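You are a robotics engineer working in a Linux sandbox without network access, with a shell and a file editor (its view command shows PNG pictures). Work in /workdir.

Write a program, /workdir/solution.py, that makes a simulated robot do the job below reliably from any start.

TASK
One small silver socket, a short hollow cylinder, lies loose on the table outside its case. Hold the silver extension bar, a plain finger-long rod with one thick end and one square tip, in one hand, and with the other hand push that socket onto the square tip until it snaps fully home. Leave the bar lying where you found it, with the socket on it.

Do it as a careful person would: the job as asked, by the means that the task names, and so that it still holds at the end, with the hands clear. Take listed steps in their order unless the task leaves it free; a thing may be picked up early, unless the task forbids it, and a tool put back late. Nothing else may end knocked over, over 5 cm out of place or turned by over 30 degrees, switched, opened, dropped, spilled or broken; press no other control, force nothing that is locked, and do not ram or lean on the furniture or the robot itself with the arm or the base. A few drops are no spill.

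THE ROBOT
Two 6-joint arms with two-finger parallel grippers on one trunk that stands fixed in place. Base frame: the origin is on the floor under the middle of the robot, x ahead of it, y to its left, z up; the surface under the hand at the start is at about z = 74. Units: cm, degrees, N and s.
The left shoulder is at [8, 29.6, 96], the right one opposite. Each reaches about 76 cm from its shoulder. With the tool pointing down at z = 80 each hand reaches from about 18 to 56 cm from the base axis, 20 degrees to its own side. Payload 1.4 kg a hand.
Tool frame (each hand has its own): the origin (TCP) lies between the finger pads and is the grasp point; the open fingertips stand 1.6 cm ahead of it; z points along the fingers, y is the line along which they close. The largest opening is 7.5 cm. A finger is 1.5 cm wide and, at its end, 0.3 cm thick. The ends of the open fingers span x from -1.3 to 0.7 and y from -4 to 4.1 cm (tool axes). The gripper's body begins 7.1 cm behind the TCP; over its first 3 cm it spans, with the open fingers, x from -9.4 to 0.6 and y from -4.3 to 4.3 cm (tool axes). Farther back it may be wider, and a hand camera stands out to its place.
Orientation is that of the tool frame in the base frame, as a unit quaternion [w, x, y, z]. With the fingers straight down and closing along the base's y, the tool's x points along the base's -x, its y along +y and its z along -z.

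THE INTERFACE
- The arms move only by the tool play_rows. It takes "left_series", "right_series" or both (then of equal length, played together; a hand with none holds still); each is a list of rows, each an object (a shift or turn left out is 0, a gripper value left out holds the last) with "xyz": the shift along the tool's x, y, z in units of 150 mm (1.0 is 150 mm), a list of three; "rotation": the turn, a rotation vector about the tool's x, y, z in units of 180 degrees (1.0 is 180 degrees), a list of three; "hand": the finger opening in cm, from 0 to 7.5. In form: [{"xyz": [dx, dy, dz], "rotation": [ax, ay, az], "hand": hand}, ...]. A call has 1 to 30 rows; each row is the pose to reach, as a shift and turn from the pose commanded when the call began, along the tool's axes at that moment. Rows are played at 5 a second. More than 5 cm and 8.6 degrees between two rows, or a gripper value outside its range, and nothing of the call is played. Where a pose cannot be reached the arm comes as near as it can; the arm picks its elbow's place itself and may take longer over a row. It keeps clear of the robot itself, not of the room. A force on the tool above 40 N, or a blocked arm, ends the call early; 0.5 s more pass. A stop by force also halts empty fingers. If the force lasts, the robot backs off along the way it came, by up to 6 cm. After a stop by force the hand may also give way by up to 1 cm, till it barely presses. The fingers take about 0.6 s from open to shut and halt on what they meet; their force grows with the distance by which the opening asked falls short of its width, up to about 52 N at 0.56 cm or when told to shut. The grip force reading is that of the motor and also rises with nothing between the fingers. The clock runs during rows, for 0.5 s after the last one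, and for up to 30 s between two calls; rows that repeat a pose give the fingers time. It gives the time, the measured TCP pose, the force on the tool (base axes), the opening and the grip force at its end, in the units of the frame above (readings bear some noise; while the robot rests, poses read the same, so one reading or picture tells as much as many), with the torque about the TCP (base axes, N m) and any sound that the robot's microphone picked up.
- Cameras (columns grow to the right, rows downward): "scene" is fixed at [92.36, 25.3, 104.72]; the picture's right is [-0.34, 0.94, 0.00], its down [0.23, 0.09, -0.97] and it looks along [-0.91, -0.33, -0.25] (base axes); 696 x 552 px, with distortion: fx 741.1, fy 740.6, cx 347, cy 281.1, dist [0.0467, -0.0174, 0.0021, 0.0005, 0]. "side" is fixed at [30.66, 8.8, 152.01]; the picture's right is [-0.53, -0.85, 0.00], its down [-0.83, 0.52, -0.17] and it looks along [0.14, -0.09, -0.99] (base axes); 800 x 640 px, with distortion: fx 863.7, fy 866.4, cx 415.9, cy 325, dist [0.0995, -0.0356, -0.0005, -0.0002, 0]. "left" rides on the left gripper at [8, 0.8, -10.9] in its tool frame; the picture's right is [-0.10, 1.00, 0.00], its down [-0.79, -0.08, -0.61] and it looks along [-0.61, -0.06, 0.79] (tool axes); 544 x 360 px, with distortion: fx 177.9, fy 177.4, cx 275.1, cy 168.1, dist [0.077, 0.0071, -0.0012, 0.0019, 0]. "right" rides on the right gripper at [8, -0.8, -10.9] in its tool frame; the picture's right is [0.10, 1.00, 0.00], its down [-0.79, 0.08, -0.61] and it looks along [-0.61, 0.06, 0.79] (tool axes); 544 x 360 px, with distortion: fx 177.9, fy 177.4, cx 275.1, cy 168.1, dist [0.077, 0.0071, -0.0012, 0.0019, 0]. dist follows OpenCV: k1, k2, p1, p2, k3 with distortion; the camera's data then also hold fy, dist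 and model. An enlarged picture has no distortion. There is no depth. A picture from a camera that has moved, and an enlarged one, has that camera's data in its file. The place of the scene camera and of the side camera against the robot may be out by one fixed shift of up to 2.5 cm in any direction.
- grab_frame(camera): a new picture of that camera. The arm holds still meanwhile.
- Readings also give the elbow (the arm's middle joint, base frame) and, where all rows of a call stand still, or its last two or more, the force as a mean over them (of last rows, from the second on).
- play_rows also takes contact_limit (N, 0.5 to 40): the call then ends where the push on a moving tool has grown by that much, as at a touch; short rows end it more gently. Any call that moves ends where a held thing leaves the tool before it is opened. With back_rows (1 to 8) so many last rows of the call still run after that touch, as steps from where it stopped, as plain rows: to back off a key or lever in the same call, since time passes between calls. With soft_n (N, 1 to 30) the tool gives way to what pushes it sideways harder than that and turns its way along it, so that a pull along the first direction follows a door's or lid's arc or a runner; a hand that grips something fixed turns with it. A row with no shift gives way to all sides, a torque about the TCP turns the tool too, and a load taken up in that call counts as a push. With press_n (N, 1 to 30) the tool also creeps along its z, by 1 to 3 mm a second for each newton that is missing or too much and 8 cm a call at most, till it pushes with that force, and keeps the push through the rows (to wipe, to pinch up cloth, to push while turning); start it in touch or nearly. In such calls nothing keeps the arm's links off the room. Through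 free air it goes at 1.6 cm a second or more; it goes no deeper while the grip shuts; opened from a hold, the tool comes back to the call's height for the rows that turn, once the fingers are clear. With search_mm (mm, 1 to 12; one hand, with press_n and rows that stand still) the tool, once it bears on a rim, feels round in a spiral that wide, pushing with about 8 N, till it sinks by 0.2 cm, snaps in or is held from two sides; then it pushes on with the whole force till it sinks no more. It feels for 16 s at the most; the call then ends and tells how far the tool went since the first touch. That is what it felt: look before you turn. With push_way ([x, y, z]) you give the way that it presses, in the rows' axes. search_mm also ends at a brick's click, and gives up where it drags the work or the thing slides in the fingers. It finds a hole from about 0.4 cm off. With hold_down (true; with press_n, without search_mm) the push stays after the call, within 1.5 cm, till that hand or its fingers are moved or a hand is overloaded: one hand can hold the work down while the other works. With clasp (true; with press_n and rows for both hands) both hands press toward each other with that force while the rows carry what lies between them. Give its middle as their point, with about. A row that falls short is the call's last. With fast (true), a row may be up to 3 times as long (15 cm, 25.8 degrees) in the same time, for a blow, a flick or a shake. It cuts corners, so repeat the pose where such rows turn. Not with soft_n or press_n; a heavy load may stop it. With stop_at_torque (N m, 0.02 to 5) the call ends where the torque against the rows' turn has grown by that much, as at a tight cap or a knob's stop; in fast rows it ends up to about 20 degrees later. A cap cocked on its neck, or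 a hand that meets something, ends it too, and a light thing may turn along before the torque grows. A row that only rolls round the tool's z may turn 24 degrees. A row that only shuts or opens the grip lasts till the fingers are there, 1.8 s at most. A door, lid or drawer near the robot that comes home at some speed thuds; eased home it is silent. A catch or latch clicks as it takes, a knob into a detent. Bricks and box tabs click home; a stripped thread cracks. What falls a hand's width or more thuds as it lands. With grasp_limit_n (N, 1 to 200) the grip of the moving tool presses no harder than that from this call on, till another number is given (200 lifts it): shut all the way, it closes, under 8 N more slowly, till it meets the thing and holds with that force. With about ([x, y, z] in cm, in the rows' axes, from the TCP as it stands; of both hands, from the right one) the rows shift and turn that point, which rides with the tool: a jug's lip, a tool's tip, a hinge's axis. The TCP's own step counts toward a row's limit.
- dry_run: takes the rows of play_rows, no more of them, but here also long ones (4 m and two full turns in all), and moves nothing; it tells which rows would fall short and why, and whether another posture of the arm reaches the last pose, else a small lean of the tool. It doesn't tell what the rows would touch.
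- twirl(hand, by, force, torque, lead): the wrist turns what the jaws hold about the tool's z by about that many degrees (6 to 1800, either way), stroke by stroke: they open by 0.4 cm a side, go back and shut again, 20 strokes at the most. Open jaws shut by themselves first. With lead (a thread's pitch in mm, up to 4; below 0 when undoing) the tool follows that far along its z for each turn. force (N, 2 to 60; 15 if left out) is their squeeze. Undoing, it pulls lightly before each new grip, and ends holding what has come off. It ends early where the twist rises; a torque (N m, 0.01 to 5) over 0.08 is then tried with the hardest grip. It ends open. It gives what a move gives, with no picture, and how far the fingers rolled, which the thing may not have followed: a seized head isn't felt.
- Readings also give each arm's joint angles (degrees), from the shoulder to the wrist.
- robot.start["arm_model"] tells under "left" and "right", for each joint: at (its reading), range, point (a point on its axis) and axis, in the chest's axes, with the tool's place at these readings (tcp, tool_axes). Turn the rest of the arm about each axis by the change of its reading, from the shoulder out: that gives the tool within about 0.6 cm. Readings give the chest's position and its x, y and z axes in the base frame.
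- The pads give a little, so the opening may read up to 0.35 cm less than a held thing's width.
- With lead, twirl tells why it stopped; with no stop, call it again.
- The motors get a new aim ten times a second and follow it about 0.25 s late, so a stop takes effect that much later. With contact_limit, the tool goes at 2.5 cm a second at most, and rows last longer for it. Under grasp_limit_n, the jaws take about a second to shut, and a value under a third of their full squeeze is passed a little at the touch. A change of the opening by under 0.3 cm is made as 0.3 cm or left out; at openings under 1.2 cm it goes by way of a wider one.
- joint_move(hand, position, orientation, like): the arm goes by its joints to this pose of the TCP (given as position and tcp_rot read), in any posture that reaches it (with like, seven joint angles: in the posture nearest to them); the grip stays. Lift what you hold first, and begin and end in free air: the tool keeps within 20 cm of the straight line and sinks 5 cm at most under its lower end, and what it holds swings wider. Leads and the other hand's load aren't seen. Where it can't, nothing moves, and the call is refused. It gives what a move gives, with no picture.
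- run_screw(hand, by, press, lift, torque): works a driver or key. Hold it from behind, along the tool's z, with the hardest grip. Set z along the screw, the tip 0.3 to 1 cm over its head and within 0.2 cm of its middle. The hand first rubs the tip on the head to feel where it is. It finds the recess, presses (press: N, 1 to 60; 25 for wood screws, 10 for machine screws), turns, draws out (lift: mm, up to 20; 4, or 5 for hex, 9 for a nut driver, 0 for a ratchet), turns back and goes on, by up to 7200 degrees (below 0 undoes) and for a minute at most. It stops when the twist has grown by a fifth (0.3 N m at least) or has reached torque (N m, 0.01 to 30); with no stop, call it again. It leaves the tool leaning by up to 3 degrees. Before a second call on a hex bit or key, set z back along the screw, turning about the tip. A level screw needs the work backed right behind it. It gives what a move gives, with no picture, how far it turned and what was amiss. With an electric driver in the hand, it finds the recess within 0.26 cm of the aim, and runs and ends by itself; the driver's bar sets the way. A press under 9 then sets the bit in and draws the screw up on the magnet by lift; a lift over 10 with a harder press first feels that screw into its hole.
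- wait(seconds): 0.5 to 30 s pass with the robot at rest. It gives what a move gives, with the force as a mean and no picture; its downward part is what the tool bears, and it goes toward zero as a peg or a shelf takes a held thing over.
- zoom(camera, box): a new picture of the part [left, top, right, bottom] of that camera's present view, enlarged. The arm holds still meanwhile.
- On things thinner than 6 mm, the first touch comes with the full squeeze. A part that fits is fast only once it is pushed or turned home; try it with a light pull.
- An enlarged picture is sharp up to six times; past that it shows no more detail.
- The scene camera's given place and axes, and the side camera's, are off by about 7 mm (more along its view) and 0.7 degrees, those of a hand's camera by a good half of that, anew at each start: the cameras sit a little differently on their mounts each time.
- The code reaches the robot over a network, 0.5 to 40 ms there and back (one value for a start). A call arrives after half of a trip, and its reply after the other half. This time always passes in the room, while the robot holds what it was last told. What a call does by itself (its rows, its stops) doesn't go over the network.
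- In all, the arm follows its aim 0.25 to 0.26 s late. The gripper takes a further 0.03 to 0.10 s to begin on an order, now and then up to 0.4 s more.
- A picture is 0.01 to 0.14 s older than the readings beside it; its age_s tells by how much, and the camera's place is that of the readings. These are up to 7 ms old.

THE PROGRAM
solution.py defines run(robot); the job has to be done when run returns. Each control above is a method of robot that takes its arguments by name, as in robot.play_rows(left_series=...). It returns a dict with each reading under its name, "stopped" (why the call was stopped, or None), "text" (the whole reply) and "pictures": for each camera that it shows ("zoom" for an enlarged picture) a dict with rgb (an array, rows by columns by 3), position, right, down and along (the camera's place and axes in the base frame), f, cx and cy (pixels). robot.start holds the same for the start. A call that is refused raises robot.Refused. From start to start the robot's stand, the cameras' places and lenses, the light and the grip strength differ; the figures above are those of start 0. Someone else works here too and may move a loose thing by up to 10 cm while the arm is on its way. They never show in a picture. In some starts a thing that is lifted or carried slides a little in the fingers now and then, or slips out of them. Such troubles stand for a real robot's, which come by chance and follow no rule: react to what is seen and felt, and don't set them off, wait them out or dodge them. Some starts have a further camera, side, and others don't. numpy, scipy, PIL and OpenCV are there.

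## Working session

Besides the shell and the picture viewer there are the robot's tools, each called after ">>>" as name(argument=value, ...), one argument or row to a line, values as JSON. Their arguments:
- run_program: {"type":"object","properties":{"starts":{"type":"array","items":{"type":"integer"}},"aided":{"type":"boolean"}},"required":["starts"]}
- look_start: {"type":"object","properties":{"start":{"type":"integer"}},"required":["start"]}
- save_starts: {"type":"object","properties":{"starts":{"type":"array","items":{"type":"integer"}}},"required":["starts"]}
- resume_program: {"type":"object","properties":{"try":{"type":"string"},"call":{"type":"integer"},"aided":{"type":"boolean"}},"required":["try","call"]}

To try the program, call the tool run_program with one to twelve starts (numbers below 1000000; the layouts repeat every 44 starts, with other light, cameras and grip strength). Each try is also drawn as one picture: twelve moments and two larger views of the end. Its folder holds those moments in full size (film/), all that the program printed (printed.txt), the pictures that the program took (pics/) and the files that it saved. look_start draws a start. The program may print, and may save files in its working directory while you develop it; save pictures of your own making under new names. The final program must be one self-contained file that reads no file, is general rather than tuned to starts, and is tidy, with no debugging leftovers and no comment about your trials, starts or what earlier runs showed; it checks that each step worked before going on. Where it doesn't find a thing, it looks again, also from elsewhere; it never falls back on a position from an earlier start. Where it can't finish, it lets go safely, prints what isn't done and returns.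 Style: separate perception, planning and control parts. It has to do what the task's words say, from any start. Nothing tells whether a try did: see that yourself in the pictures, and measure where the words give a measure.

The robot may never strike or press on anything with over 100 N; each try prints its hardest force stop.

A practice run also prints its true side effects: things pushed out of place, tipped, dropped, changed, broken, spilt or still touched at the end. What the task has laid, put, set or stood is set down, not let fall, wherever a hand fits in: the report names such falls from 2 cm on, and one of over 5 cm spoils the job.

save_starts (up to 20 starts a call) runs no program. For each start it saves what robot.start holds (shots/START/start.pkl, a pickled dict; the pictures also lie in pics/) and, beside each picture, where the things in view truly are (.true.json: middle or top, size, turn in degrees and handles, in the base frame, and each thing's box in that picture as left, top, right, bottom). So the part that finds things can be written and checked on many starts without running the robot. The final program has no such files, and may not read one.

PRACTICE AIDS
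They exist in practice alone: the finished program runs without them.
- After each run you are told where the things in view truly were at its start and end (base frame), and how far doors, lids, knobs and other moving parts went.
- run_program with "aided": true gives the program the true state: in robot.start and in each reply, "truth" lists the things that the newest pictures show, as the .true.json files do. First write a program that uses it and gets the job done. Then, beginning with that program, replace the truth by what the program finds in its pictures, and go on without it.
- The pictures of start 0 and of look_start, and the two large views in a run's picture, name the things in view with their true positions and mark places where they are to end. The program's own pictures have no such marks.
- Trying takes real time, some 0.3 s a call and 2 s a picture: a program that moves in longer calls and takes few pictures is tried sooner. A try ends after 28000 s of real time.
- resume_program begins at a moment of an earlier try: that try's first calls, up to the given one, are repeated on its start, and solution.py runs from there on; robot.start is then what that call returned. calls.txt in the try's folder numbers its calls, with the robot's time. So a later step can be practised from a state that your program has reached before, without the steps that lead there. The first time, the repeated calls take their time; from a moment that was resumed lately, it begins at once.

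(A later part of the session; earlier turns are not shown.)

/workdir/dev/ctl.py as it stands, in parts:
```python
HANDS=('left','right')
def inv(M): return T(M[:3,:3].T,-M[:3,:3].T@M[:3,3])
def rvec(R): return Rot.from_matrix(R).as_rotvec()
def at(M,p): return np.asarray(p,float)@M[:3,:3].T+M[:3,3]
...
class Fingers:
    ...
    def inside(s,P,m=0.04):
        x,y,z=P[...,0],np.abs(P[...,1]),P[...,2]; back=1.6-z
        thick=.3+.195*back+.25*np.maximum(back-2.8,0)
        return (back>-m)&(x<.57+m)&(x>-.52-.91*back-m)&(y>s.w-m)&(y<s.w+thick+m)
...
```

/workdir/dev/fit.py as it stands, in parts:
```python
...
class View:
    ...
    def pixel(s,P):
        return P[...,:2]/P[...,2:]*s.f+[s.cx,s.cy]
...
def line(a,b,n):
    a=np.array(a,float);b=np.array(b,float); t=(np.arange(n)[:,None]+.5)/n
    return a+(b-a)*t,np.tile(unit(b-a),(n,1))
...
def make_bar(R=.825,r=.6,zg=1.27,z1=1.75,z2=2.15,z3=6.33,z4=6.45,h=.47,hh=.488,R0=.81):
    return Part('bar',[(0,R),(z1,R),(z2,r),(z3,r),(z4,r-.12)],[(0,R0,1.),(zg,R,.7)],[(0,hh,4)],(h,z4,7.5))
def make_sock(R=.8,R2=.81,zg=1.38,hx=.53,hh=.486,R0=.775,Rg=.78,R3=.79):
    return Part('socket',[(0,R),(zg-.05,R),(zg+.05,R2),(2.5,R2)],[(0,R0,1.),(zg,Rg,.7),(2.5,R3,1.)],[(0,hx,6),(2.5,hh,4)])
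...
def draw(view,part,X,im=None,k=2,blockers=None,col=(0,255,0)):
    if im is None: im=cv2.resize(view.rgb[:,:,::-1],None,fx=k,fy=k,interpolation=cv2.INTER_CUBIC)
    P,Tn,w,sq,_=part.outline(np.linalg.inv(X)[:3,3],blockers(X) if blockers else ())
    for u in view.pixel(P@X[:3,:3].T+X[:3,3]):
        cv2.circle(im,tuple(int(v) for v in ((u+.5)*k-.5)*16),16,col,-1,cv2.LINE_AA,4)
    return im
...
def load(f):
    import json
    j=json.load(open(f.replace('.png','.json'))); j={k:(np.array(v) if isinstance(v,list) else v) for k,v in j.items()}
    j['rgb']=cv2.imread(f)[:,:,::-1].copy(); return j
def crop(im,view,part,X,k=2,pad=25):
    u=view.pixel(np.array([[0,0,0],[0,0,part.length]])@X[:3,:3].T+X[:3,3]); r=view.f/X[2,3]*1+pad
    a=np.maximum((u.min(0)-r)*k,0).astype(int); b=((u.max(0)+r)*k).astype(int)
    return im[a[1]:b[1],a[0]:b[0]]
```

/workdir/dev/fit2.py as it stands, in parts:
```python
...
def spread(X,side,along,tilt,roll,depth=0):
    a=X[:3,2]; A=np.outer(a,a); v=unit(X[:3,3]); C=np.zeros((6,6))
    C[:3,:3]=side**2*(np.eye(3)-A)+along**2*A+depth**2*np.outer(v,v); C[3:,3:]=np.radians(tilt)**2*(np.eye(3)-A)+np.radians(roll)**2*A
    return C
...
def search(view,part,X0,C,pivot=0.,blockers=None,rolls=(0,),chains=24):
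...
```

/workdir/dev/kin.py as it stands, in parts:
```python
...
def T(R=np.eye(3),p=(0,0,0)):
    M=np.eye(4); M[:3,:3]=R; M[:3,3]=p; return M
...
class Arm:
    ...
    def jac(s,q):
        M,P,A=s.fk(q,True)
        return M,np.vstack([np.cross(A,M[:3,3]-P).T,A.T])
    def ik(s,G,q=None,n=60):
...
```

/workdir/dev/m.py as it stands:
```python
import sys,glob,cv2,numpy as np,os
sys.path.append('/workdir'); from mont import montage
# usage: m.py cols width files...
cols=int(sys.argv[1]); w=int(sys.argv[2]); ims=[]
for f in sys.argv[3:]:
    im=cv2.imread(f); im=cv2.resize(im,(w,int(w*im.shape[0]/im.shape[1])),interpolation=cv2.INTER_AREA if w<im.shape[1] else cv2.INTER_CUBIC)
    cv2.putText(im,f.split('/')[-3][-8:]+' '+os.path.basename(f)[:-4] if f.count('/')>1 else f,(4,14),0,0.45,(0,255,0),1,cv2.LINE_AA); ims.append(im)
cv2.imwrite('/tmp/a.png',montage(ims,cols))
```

View /tmp/a.png

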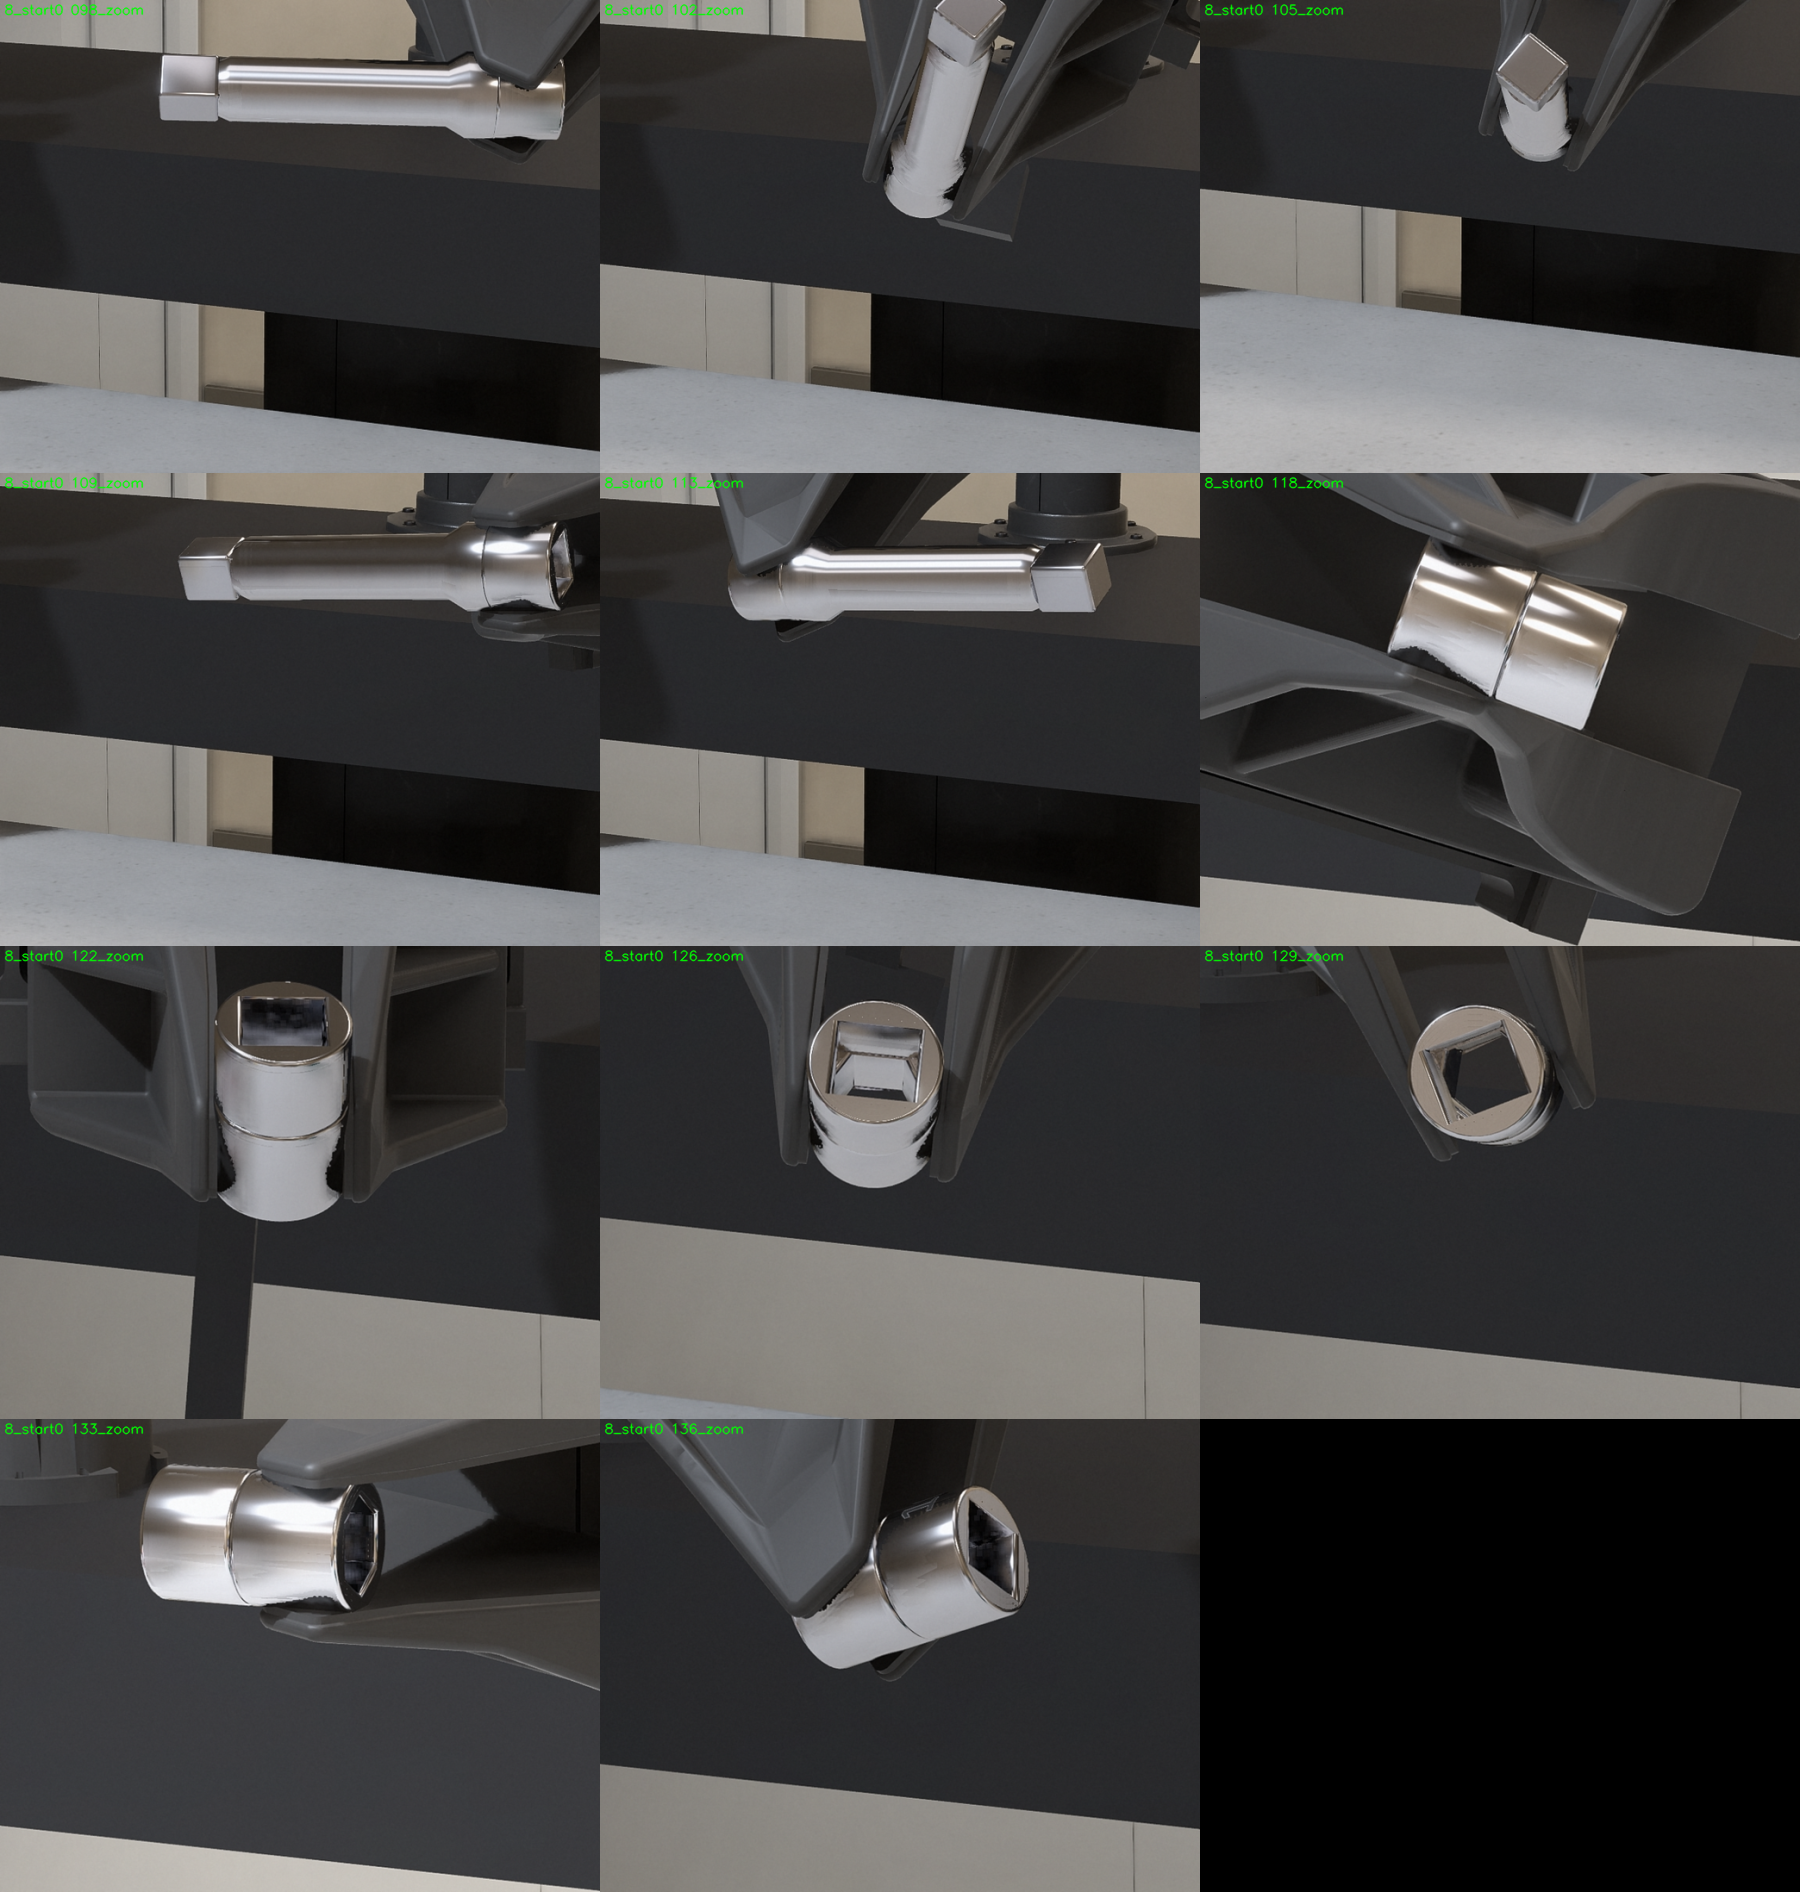

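```bash
cd /workdir; cat > dev/lib.py <<'E'
import os
for _f in ('kin','base','fit','ctl','fit2','res'): exec(open(f'/workdir/dev/{_f}.py').read())
E
cat > dev/a8.py <<'E'
exec(open('/workdir/dev/lib.py').read())
V=pickle.load(open('runs/008_start0/views.pkl','rb')); S=pickle.load(open('runs/007_start0/state.pkl','rb'))
parts={'bar':make_bar(),'socket':make_sock()}; out=[]
for i,(n,pic,W) in enumerate(V):
    v=View(pic); p=parts[n]; W=W.copy(); W[:3,3]+=[-.4,0,1.4]; X0=inv(v.pose)@W
    Xh=S['Xb'] if n=='bar' else S['Xs']; F=Fingers(1.6); b=lambda X:[lambda Q:F.inside(at(Xh,Q))]
    # work on half-size picture
    pic2=dict(pic); pic2['rgb']=cv2.resize(pic['rgb'],None,fx=.5,fy=.5,interpolation=cv2.INTER_AREA); pic2['f']=pic['f']/2; pic2['cx']=(pic['cx']+.5)/2-.5; pic2['cy']=(pic['cy']+.5)/2-.5
    v2=View(pic2)
    X,sc,H=search(v2,p,X0,spread(X0,.7,.7,4,15,.5),p.length/2,b,rolls=np.radians([-30,-15,0,15,30,45]))
    X,sc,H=search(v,p,X,spread(X,.03,.03,1,3,.5),p.length/2,b)
    print(i,n,round(sc,2),(X[:3,3]-X0[:3,3]).round(2),np.degrees(rvec(X0[:3,:3].T@X[:3,:3])).round(1))
    cv2.imwrite(f'/tmp/f{i:02d}.png',crop(draw(v,p,X,k=3,blockers=b),v,p,X,3)); out.append((n,pic,X))
pickle.dump(out,open('dev/a8.pkl','wb'))
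E
python3 dev/a8.py; python3 dev/m.py 3 640 /tmp/f0[0-9].png /tmp/f10.png
```

```text
0 bar 0.64 [ 1.   -0.46  0.83] [ 1.6  0.1 -2.1]
1 bar 0.46 [ 0.64 -0.34  1.26] [ 1.   0.6 -0.8]
2 bar 0.54 [ 0.51 -0.43  1.07] [ 0.9  0.7 -1.7]
3 bar 0.56 [ 1.21 -0.4   0.85] [ 1.5 -1.   2. ]
4 bar 0.57 [ 0.12 -0.35  0.89] [ 1.8  0.6 -4.7]
5 socket 0.81 [ 0.04  1.28 -0.23] [-1.3  1.4  0.1]
6 socket 0.58 [-0.31  1.23 -0.25] [  1.8   0.9 -27. ]
7 socket 0.59 [-0.39  1.12 -0.43] [  2.6   1.7 -31.2]
8 socket 0.59 [-0.24  0.9  -0.21] [  2.6   0.2 -27.7]
9 socket 0.62 [-0.45  0.91 -0.43] [ 2.7  2.3 -5.2]
10 socket 0.62 [-0.05  1.25  0.23] [  1.6  -0.2 -28.5]
```

View /tmp/a.png

```text
read_image /tmp/a.png failed: ret.returncode=1, ret.stderr=b'convert: the picture is 1920x4164 pixels; each side may be at most 4096\n'
```

```bash
cd /workdir; cat > dev/m.py <<'E'
import sys,glob,cv2,numpy as np,os
# usage: m.py cols width files...   (each picture is fitted into a width x 0.66*width cell)
cols=int(sys.argv[1]); w=int(sys.argv[2]); h=int(w*.66); ims=[]
for f in sys.argv[3:]:
    im=cv2.imread(f); k=min(w/im.shape[1],h/im.shape[0]); im=cv2.resize(im,(int(im.shape[1]*k),int(im.shape[0]*k)),interpolation=cv2.INTER_AREA if k<1 else cv2.INTER_CUBIC)
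    c=np.zeros((h,w,3),np.uint8); c[:im.shape[0],:im.shape[1]]=im
    p=f.split('/'); cv2.putText(c,' '.join([x for x in p[:-1] if 'start' in x]+[p[-1][:-4]]),(4,14),0,0.45,(0,255,255),1,cv2.LINE_AA); ims.append(c)
while len(ims)%cols: ims.append(ims[0]*0)
cv2.imwrite('/tmp/a.png',np.vstack([np.hstack(ims[i:i+cols]) for i in range(0,len(ims),cols)]))
E
python3 dev/m.py 2 900 /tmp/f00.png /tmp/f03.png /tmp/f05.png /tmp/f08.png /tmp/f09.png /tmp/f02.png
```

```text
(no output)
```

View /tmp/a.png

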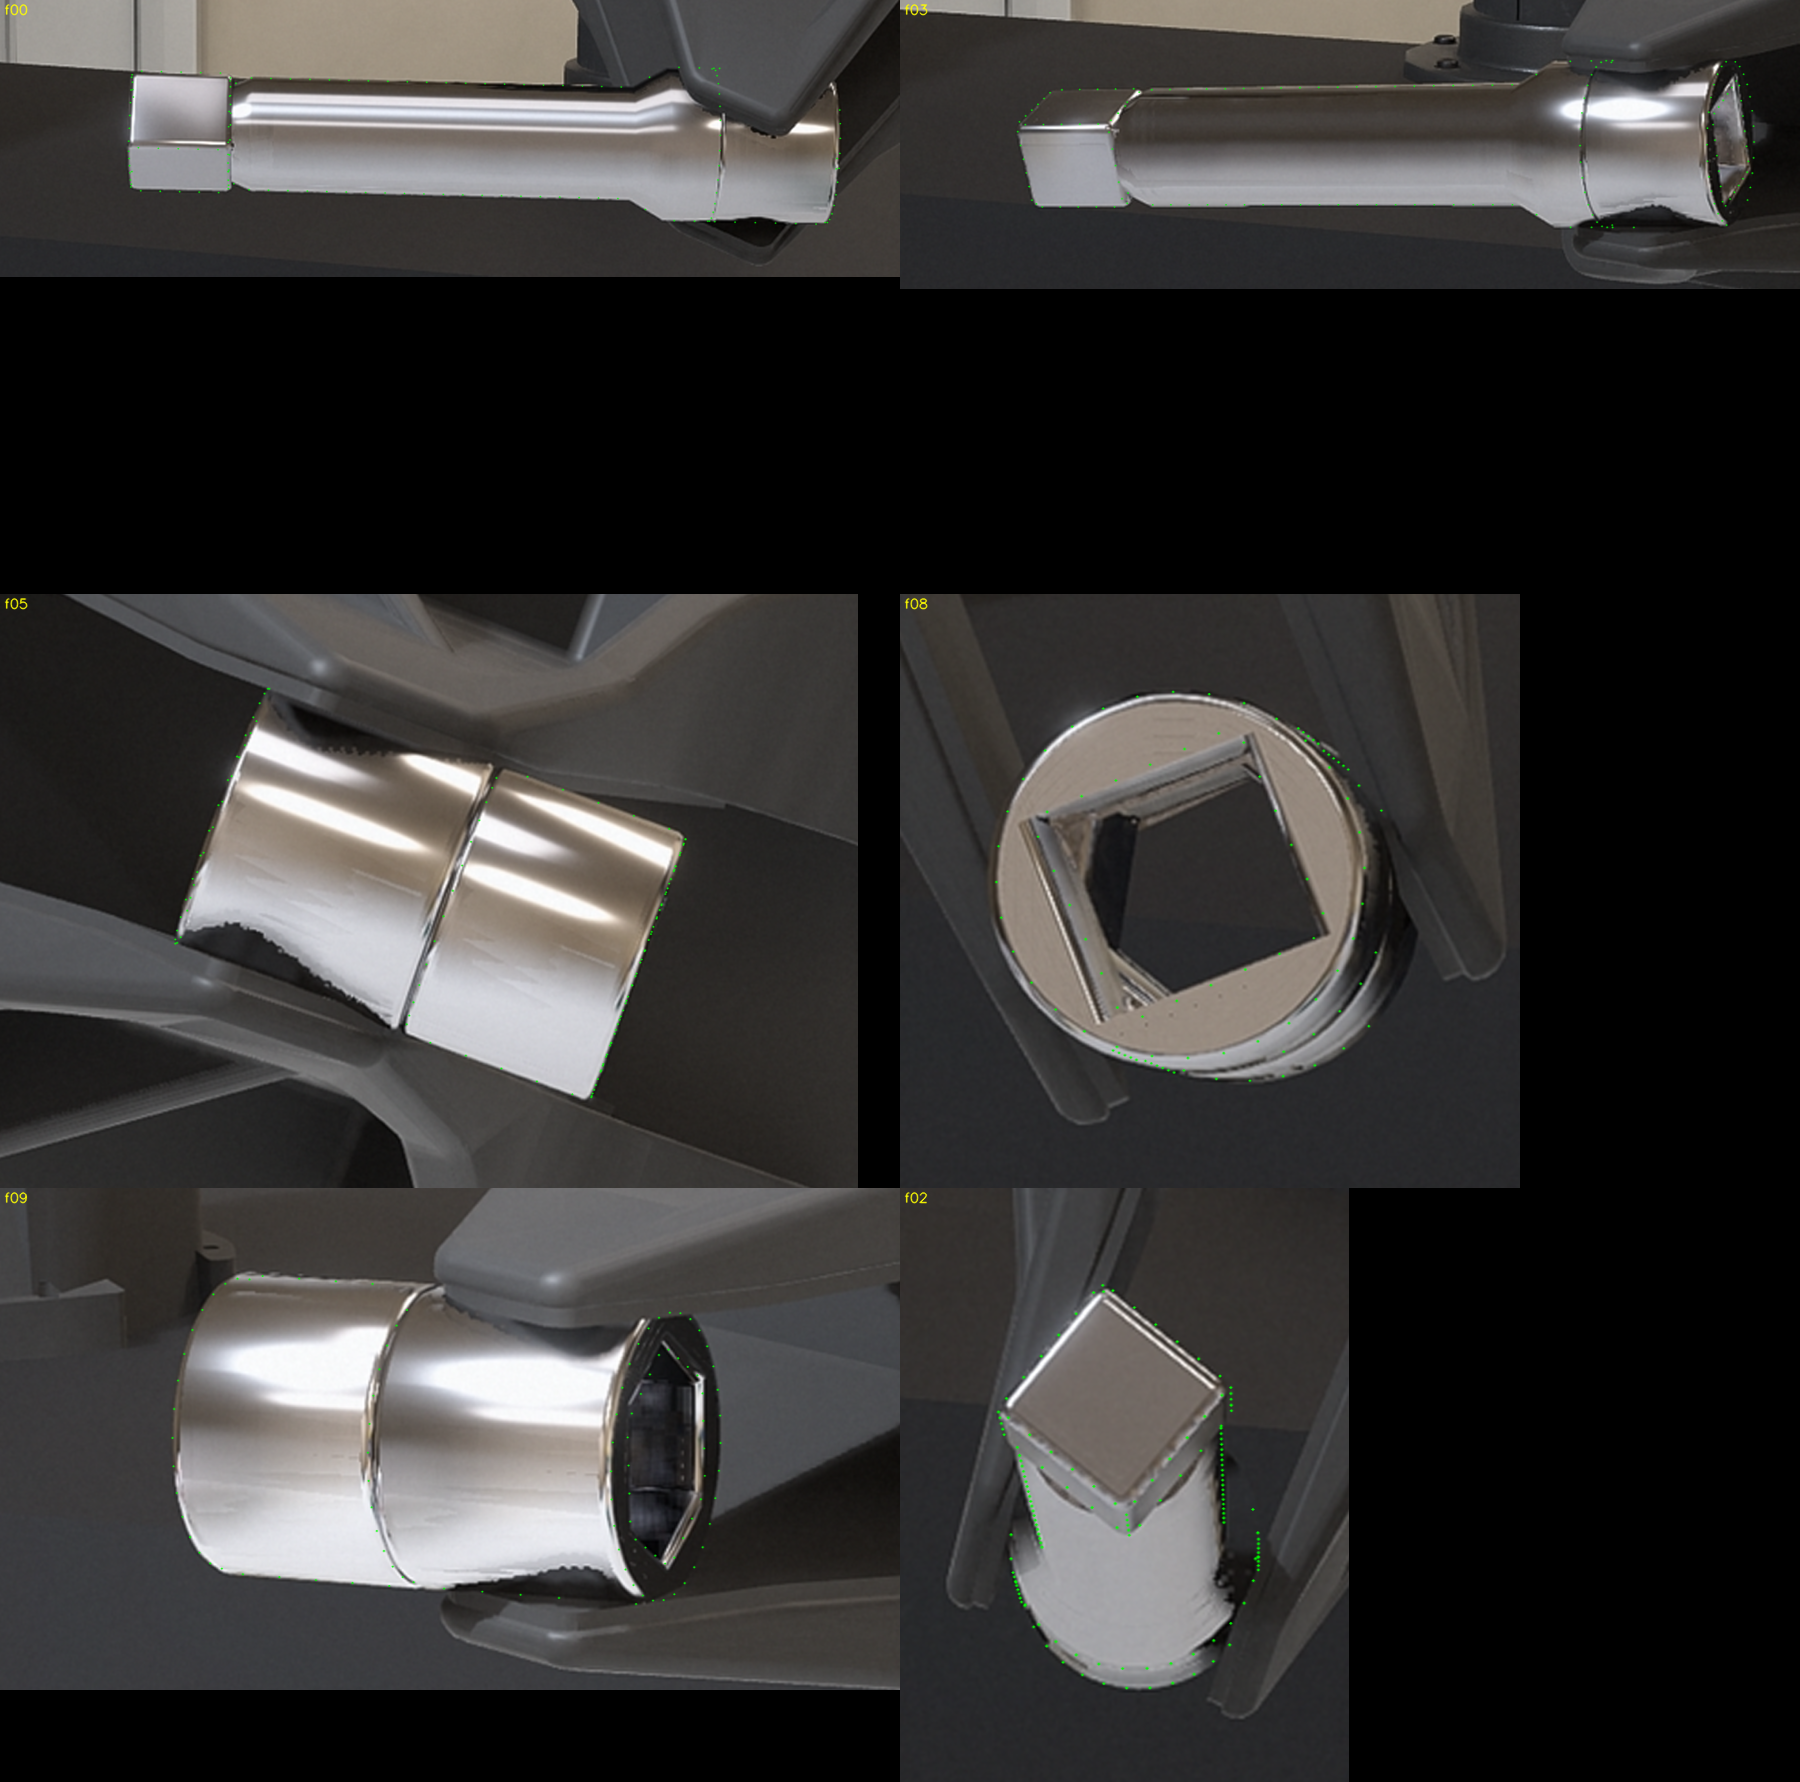

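```bash
cd /workdir; cat > dev/a9.py <<'E'
exec(open('/workdir/dev/lib.py').read())
V=pickle.load(open('dev/a8.pkl','rb'))
def rect(i,z,name):
    n,pic,X=V[i]; v=View(pic); g=(np.mgrid[0:600,0:600][::-1].transpose(1,2,0)-300)/300.
    uv=v.pixel(at(X,np.dstack([g,np.full((600,600),z)]))).astype(np.float32)
    im=cv2.remap(pic['rgb'][:,:,::-1],uv,None,cv2.INTER_CUBIC)
    for k in range(-10,11):
        L=10 if k%5 else 20
        cv2.line(im,(300+30*k,300-L//2),(300+30*k,300+L//2),(0,255,0)); cv2.line(im,(300-L//2,300+30*k),(300+L//2,300+30*k),(0,255,0))
    cv2.putText(im,name,(4,20),0,.6,(0,255,255)); return im
ims=[rect(6,2.5,'6'),rect(7,2.5,'7'),rect(8,2.5,'8'),rect(10,2.5,'10'),rect(2,7.5,'tip'),rect(9,0,'hex')]
cv2.imwrite('/tmp/a.png',np.vstack([np.hstack(ims[:3]),np.hstack(ims[3:])]))
E
python3 dev/a9.py; python3 -c "
import json
for t in json.load(open('shots/0/pics/000_scene.true.json')) if isinstance(json.load(open('shots/0/pics/000_scene.true.json')),list) else json.load(open('shots/0/pics/000_scene.true.json')).values():
    print(t) if 'socket' in str(t) or 'bar' in str(t) else None
" 2>&1 | cut -c1-600 | head; ls shots/0 shots/0/*
```

```text
[{'name': 'extension bar', 'centre': [48.0, 1.2, 74.7], 'size': [1.6, 1.7, 7.5], 'yaw': 0.0, 'tilt': 92, 'foot_top_z': [73.5, 76.0], 'box': [203, 468, 300, 503]}, {'name': '10 mm socket', 'centre': [44.7, -5.0, 74.8], 'size': [1.6, 1.6, 2.5], 'yaw': -90.0, 'tilt': 90, 'foot_top_z': [74.0, 75.6], 'box': [182, 434, 215, 467]}, {'name': '2.1 mm hex key', 'centre': [54.8, -19.6, 74.4], 'size': [4.8, 1.4, 0.8], 'yaw': -170.0, 'tilt': 1, 'foot_top_z': [74.0, 74.8]}, {'name': 'multimeter dial', 'centre': [58.6, 31.0, 77.9], 'moves': 'turns', 'axis': [0.0, 0.0, -1.0], 'pivot': [58.6, 31.0, 77.4], 'now
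shots/0/start.pkl

shots/0:
pics
start.pkl

shots/0/pics:
000_left.json
000_left.png
000_left.true.json
000_right.json
000_right.png
000_right.true.json
000_scene.json
000_scene.png
000_scene.true.json
000_side.json
000_side.png
000_side.true.json
```

View /tmp/a.png

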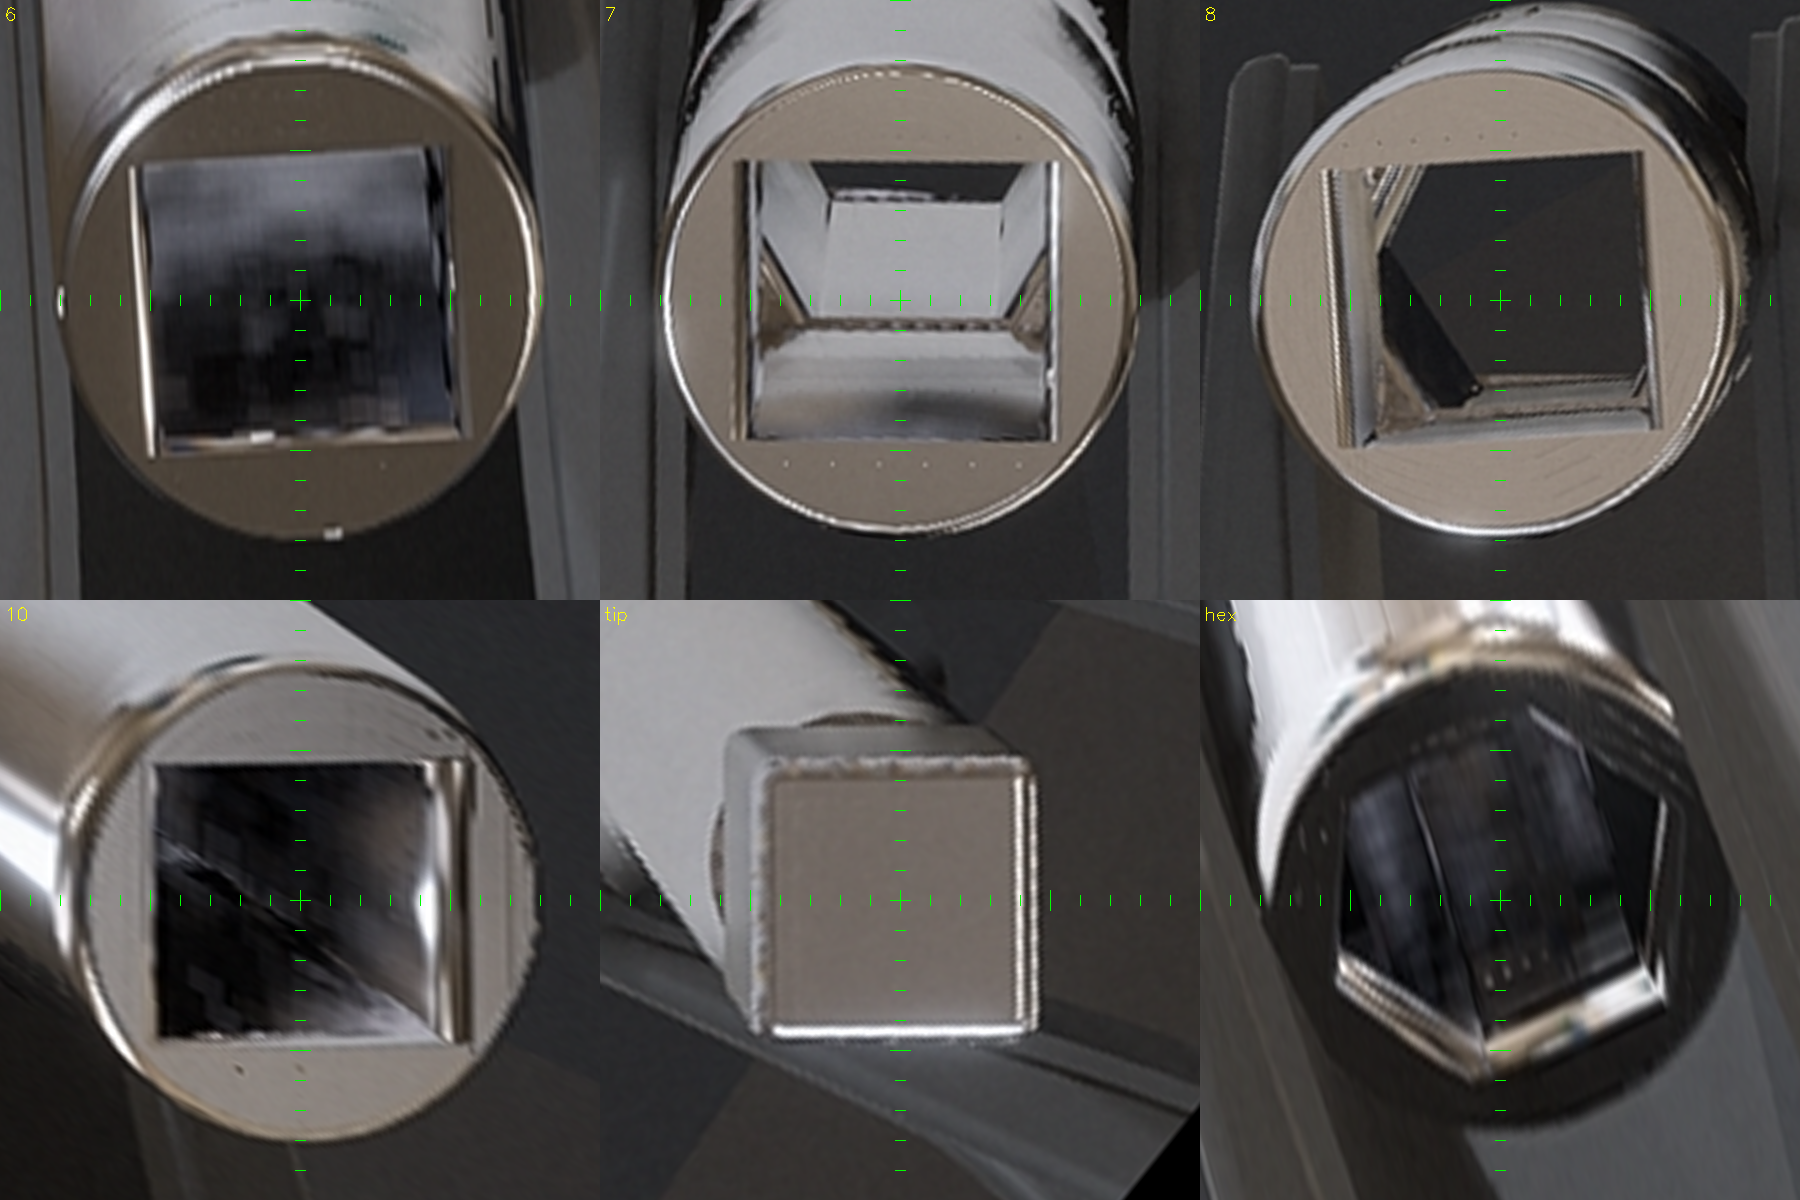

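```bash
cd /workdir; ls runs/007_start0/pics/*zoom.png; python3 dev/m.py 2 900 $(ls runs/007_start0/pics/*zoom.png | sed -n '5p;6p;11p;12p;13p;14p')
```

```text
runs/007_start0/pics/004_zoom.png
runs/007_start0/pics/008_zoom.png
runs/007_start0/pics/015_zoom.png
runs/007_start0/pics/027_zoom.png
runs/007_start0/pics/031_zoom.png
runs/007_start0/pics/035_zoom.png
runs/007_start0/pics/039_zoom.png
runs/007_start0/pics/044_zoom.png
runs/007_start0/pics/050_zoom.png
runs/007_start0/pics/056_zoom.png
runs/007_start0/pics/065_zoom.png
runs/007_start0/pics/069_zoom.png
runs/007_start0/pics/092_zoom.png
runs/007_start0/pics/093_zoom.png
runs/007_start0/pics/095_zoom.png
```

View /tmp/a.png

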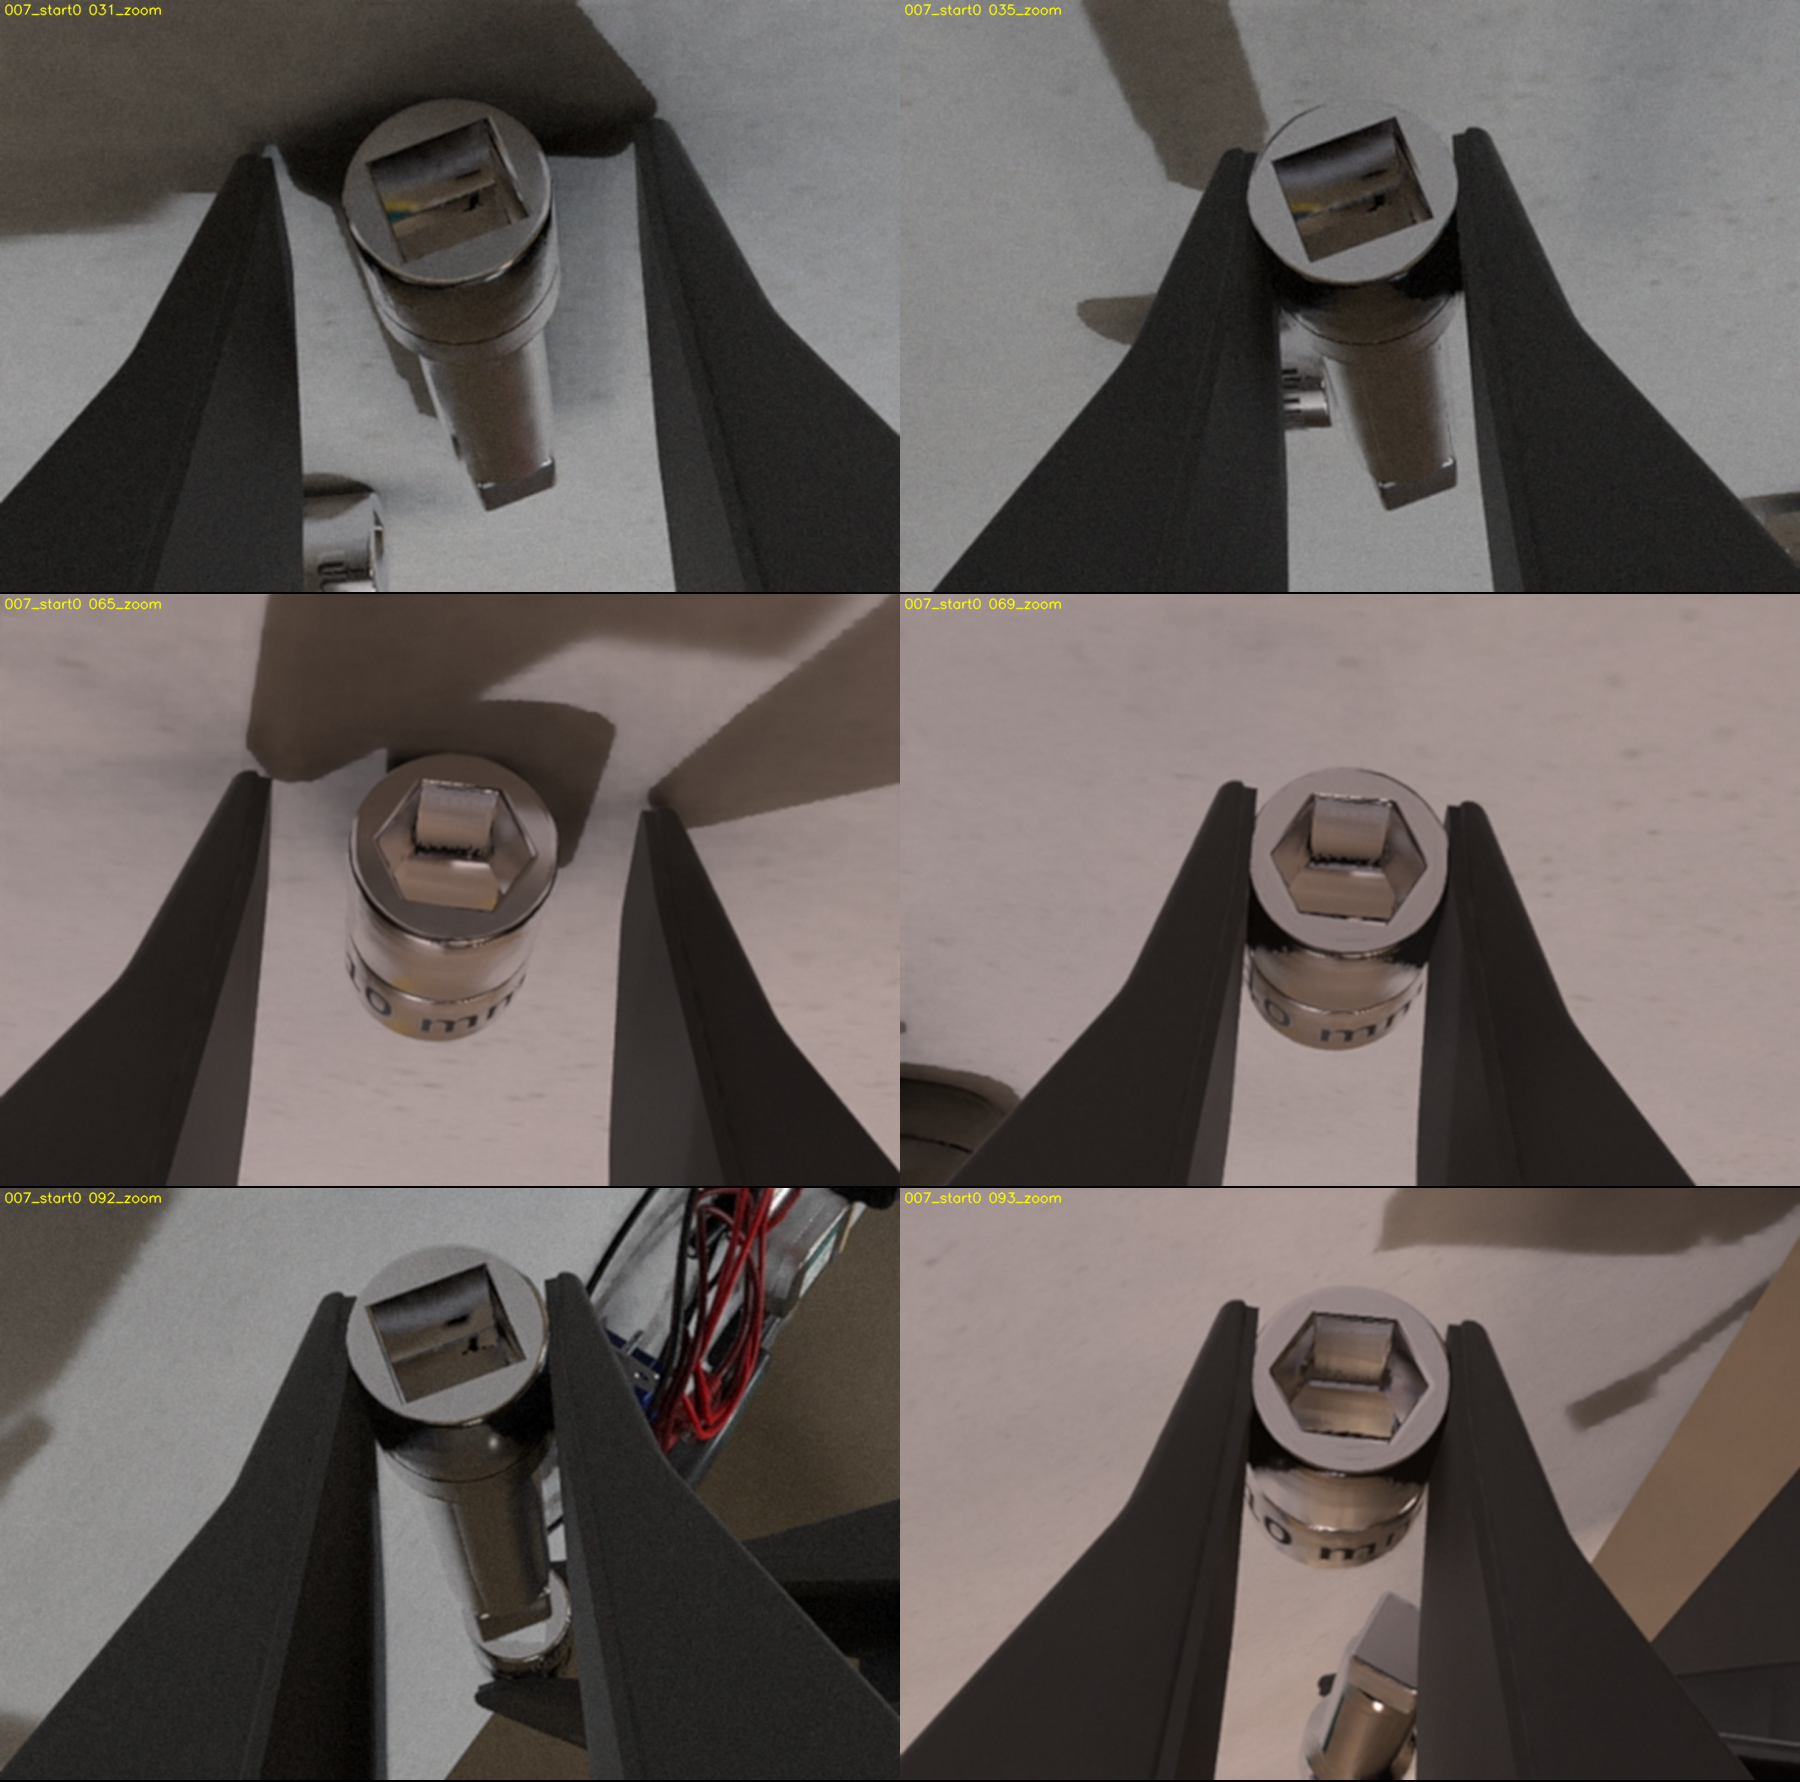

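```bash
cd /workdir; cat > dev/a10.py <<'E'
exec(open('/workdir/dev/lib.py').read())
np.set_printoptions(precision=3,suppress=True,linewidth=150)
S=pickle.load(open('runs/007_start0/state.pkl','rb')); st=pickle.load(open('shots/0/start.pkl','rb'))
print(S['log'][40]['r']['text'])
for h in HANDS:
    A=Arm(st,h); D=[];Tq=[]
    for e in S['log']:
        r=e['r']; q=np.radians(np.array(r[h+'_joint angles'])[A.idx]); qc,err=A.ik(e['cmd'][h],q)
        M,J=A.jac(q); J[:3]/=100; tau=J.T@np.r_[r[h+'_wrist_force'],r[h+'_moment']]
        D.append(qc-q);Tq.append(tau)
    D=np.array(D);Tq=np.array(Tq)
    for j in range(6):
        a=np.polyfit(D[:,j],Tq[:,j],1); print(h,j,a,np.corrcoef(D[:,j],Tq[:,j])[0,1].round(2),np.degrees(D[:,j].std()).round(2),(Tq[:,j]-np.polyval(a,D[:,j])).std().round(3))
E
python3 dev/a10.py
```

```text
clock: 49.2
left_position: [37.93, 20.17, 83.75]
left_tcp_rot: [0.175, 0.69, 0.677, -0.183]
left_wrist_force: [3.1, -0.9, -1.4]
left_moment: [0.07, -0.04, 0.03]
left_width: 1.6
left_gripper_force: 51.5
left_joint angles: [9.7, 18.9, 0.0, 116.4, 40.3, 60.9, -80.3]
left_elbow: [16.4, 28.19, 121.01]
right_position: [43.51, -3.87, 76.36]
right_tcp_rot: [0.29, 0.008, 0.957, 0.001]
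right_wrist_force: [-1.7, -2.3, 0.3]
right_moment: [0.05, 0.04, 0.01]
right_width: 3.01
right_gripper_force: 0.0
right_joint angles: [39.3, 40.5, 0.0, 105.3, 7.0, 110.7, 35.2]
right_elbow: [20.8, -17.89, 116.09]
right joints allow a turn about the tool's z of: [80.0, -160.0]
chest position: [-0.01, -0.0, 95.99]
chest axes: [[1.0, 0.0, 0.0], [0.0, 1.0, 0.0], [0.0, 0.0, 1.0]]
left 0 [-16.024  -0.088] -0.16 0.17 0.292
left 1 [-6.594  0.076] -0.1 0.43 0.494
left 2 [-78.554  -0.494] -0.67 0.4 0.598
left 3 [-11.014  -0.255] -0.2 0.62 0.588
left 4 [-6.246  0.039] -0.32 0.37 0.121
left 5 [ 0.236 -0.041] 0.01 0.2 0.107
right 0 [-55.928   0.128] -0.37 0.14 0.34
right 1 [ 3.099 -0.03 ] 0.06 0.54 0.484
right 2 [-97.454  -0.212] -0.76 0.44 0.63
right 3 [-15.852  -0.168] -0.14 0.33 0.622
right 4 [ 1.268 -0.021] 0.05 0.35 0.147
right 5 [-0.054  0.031] -0.0 0.19 0.097
```

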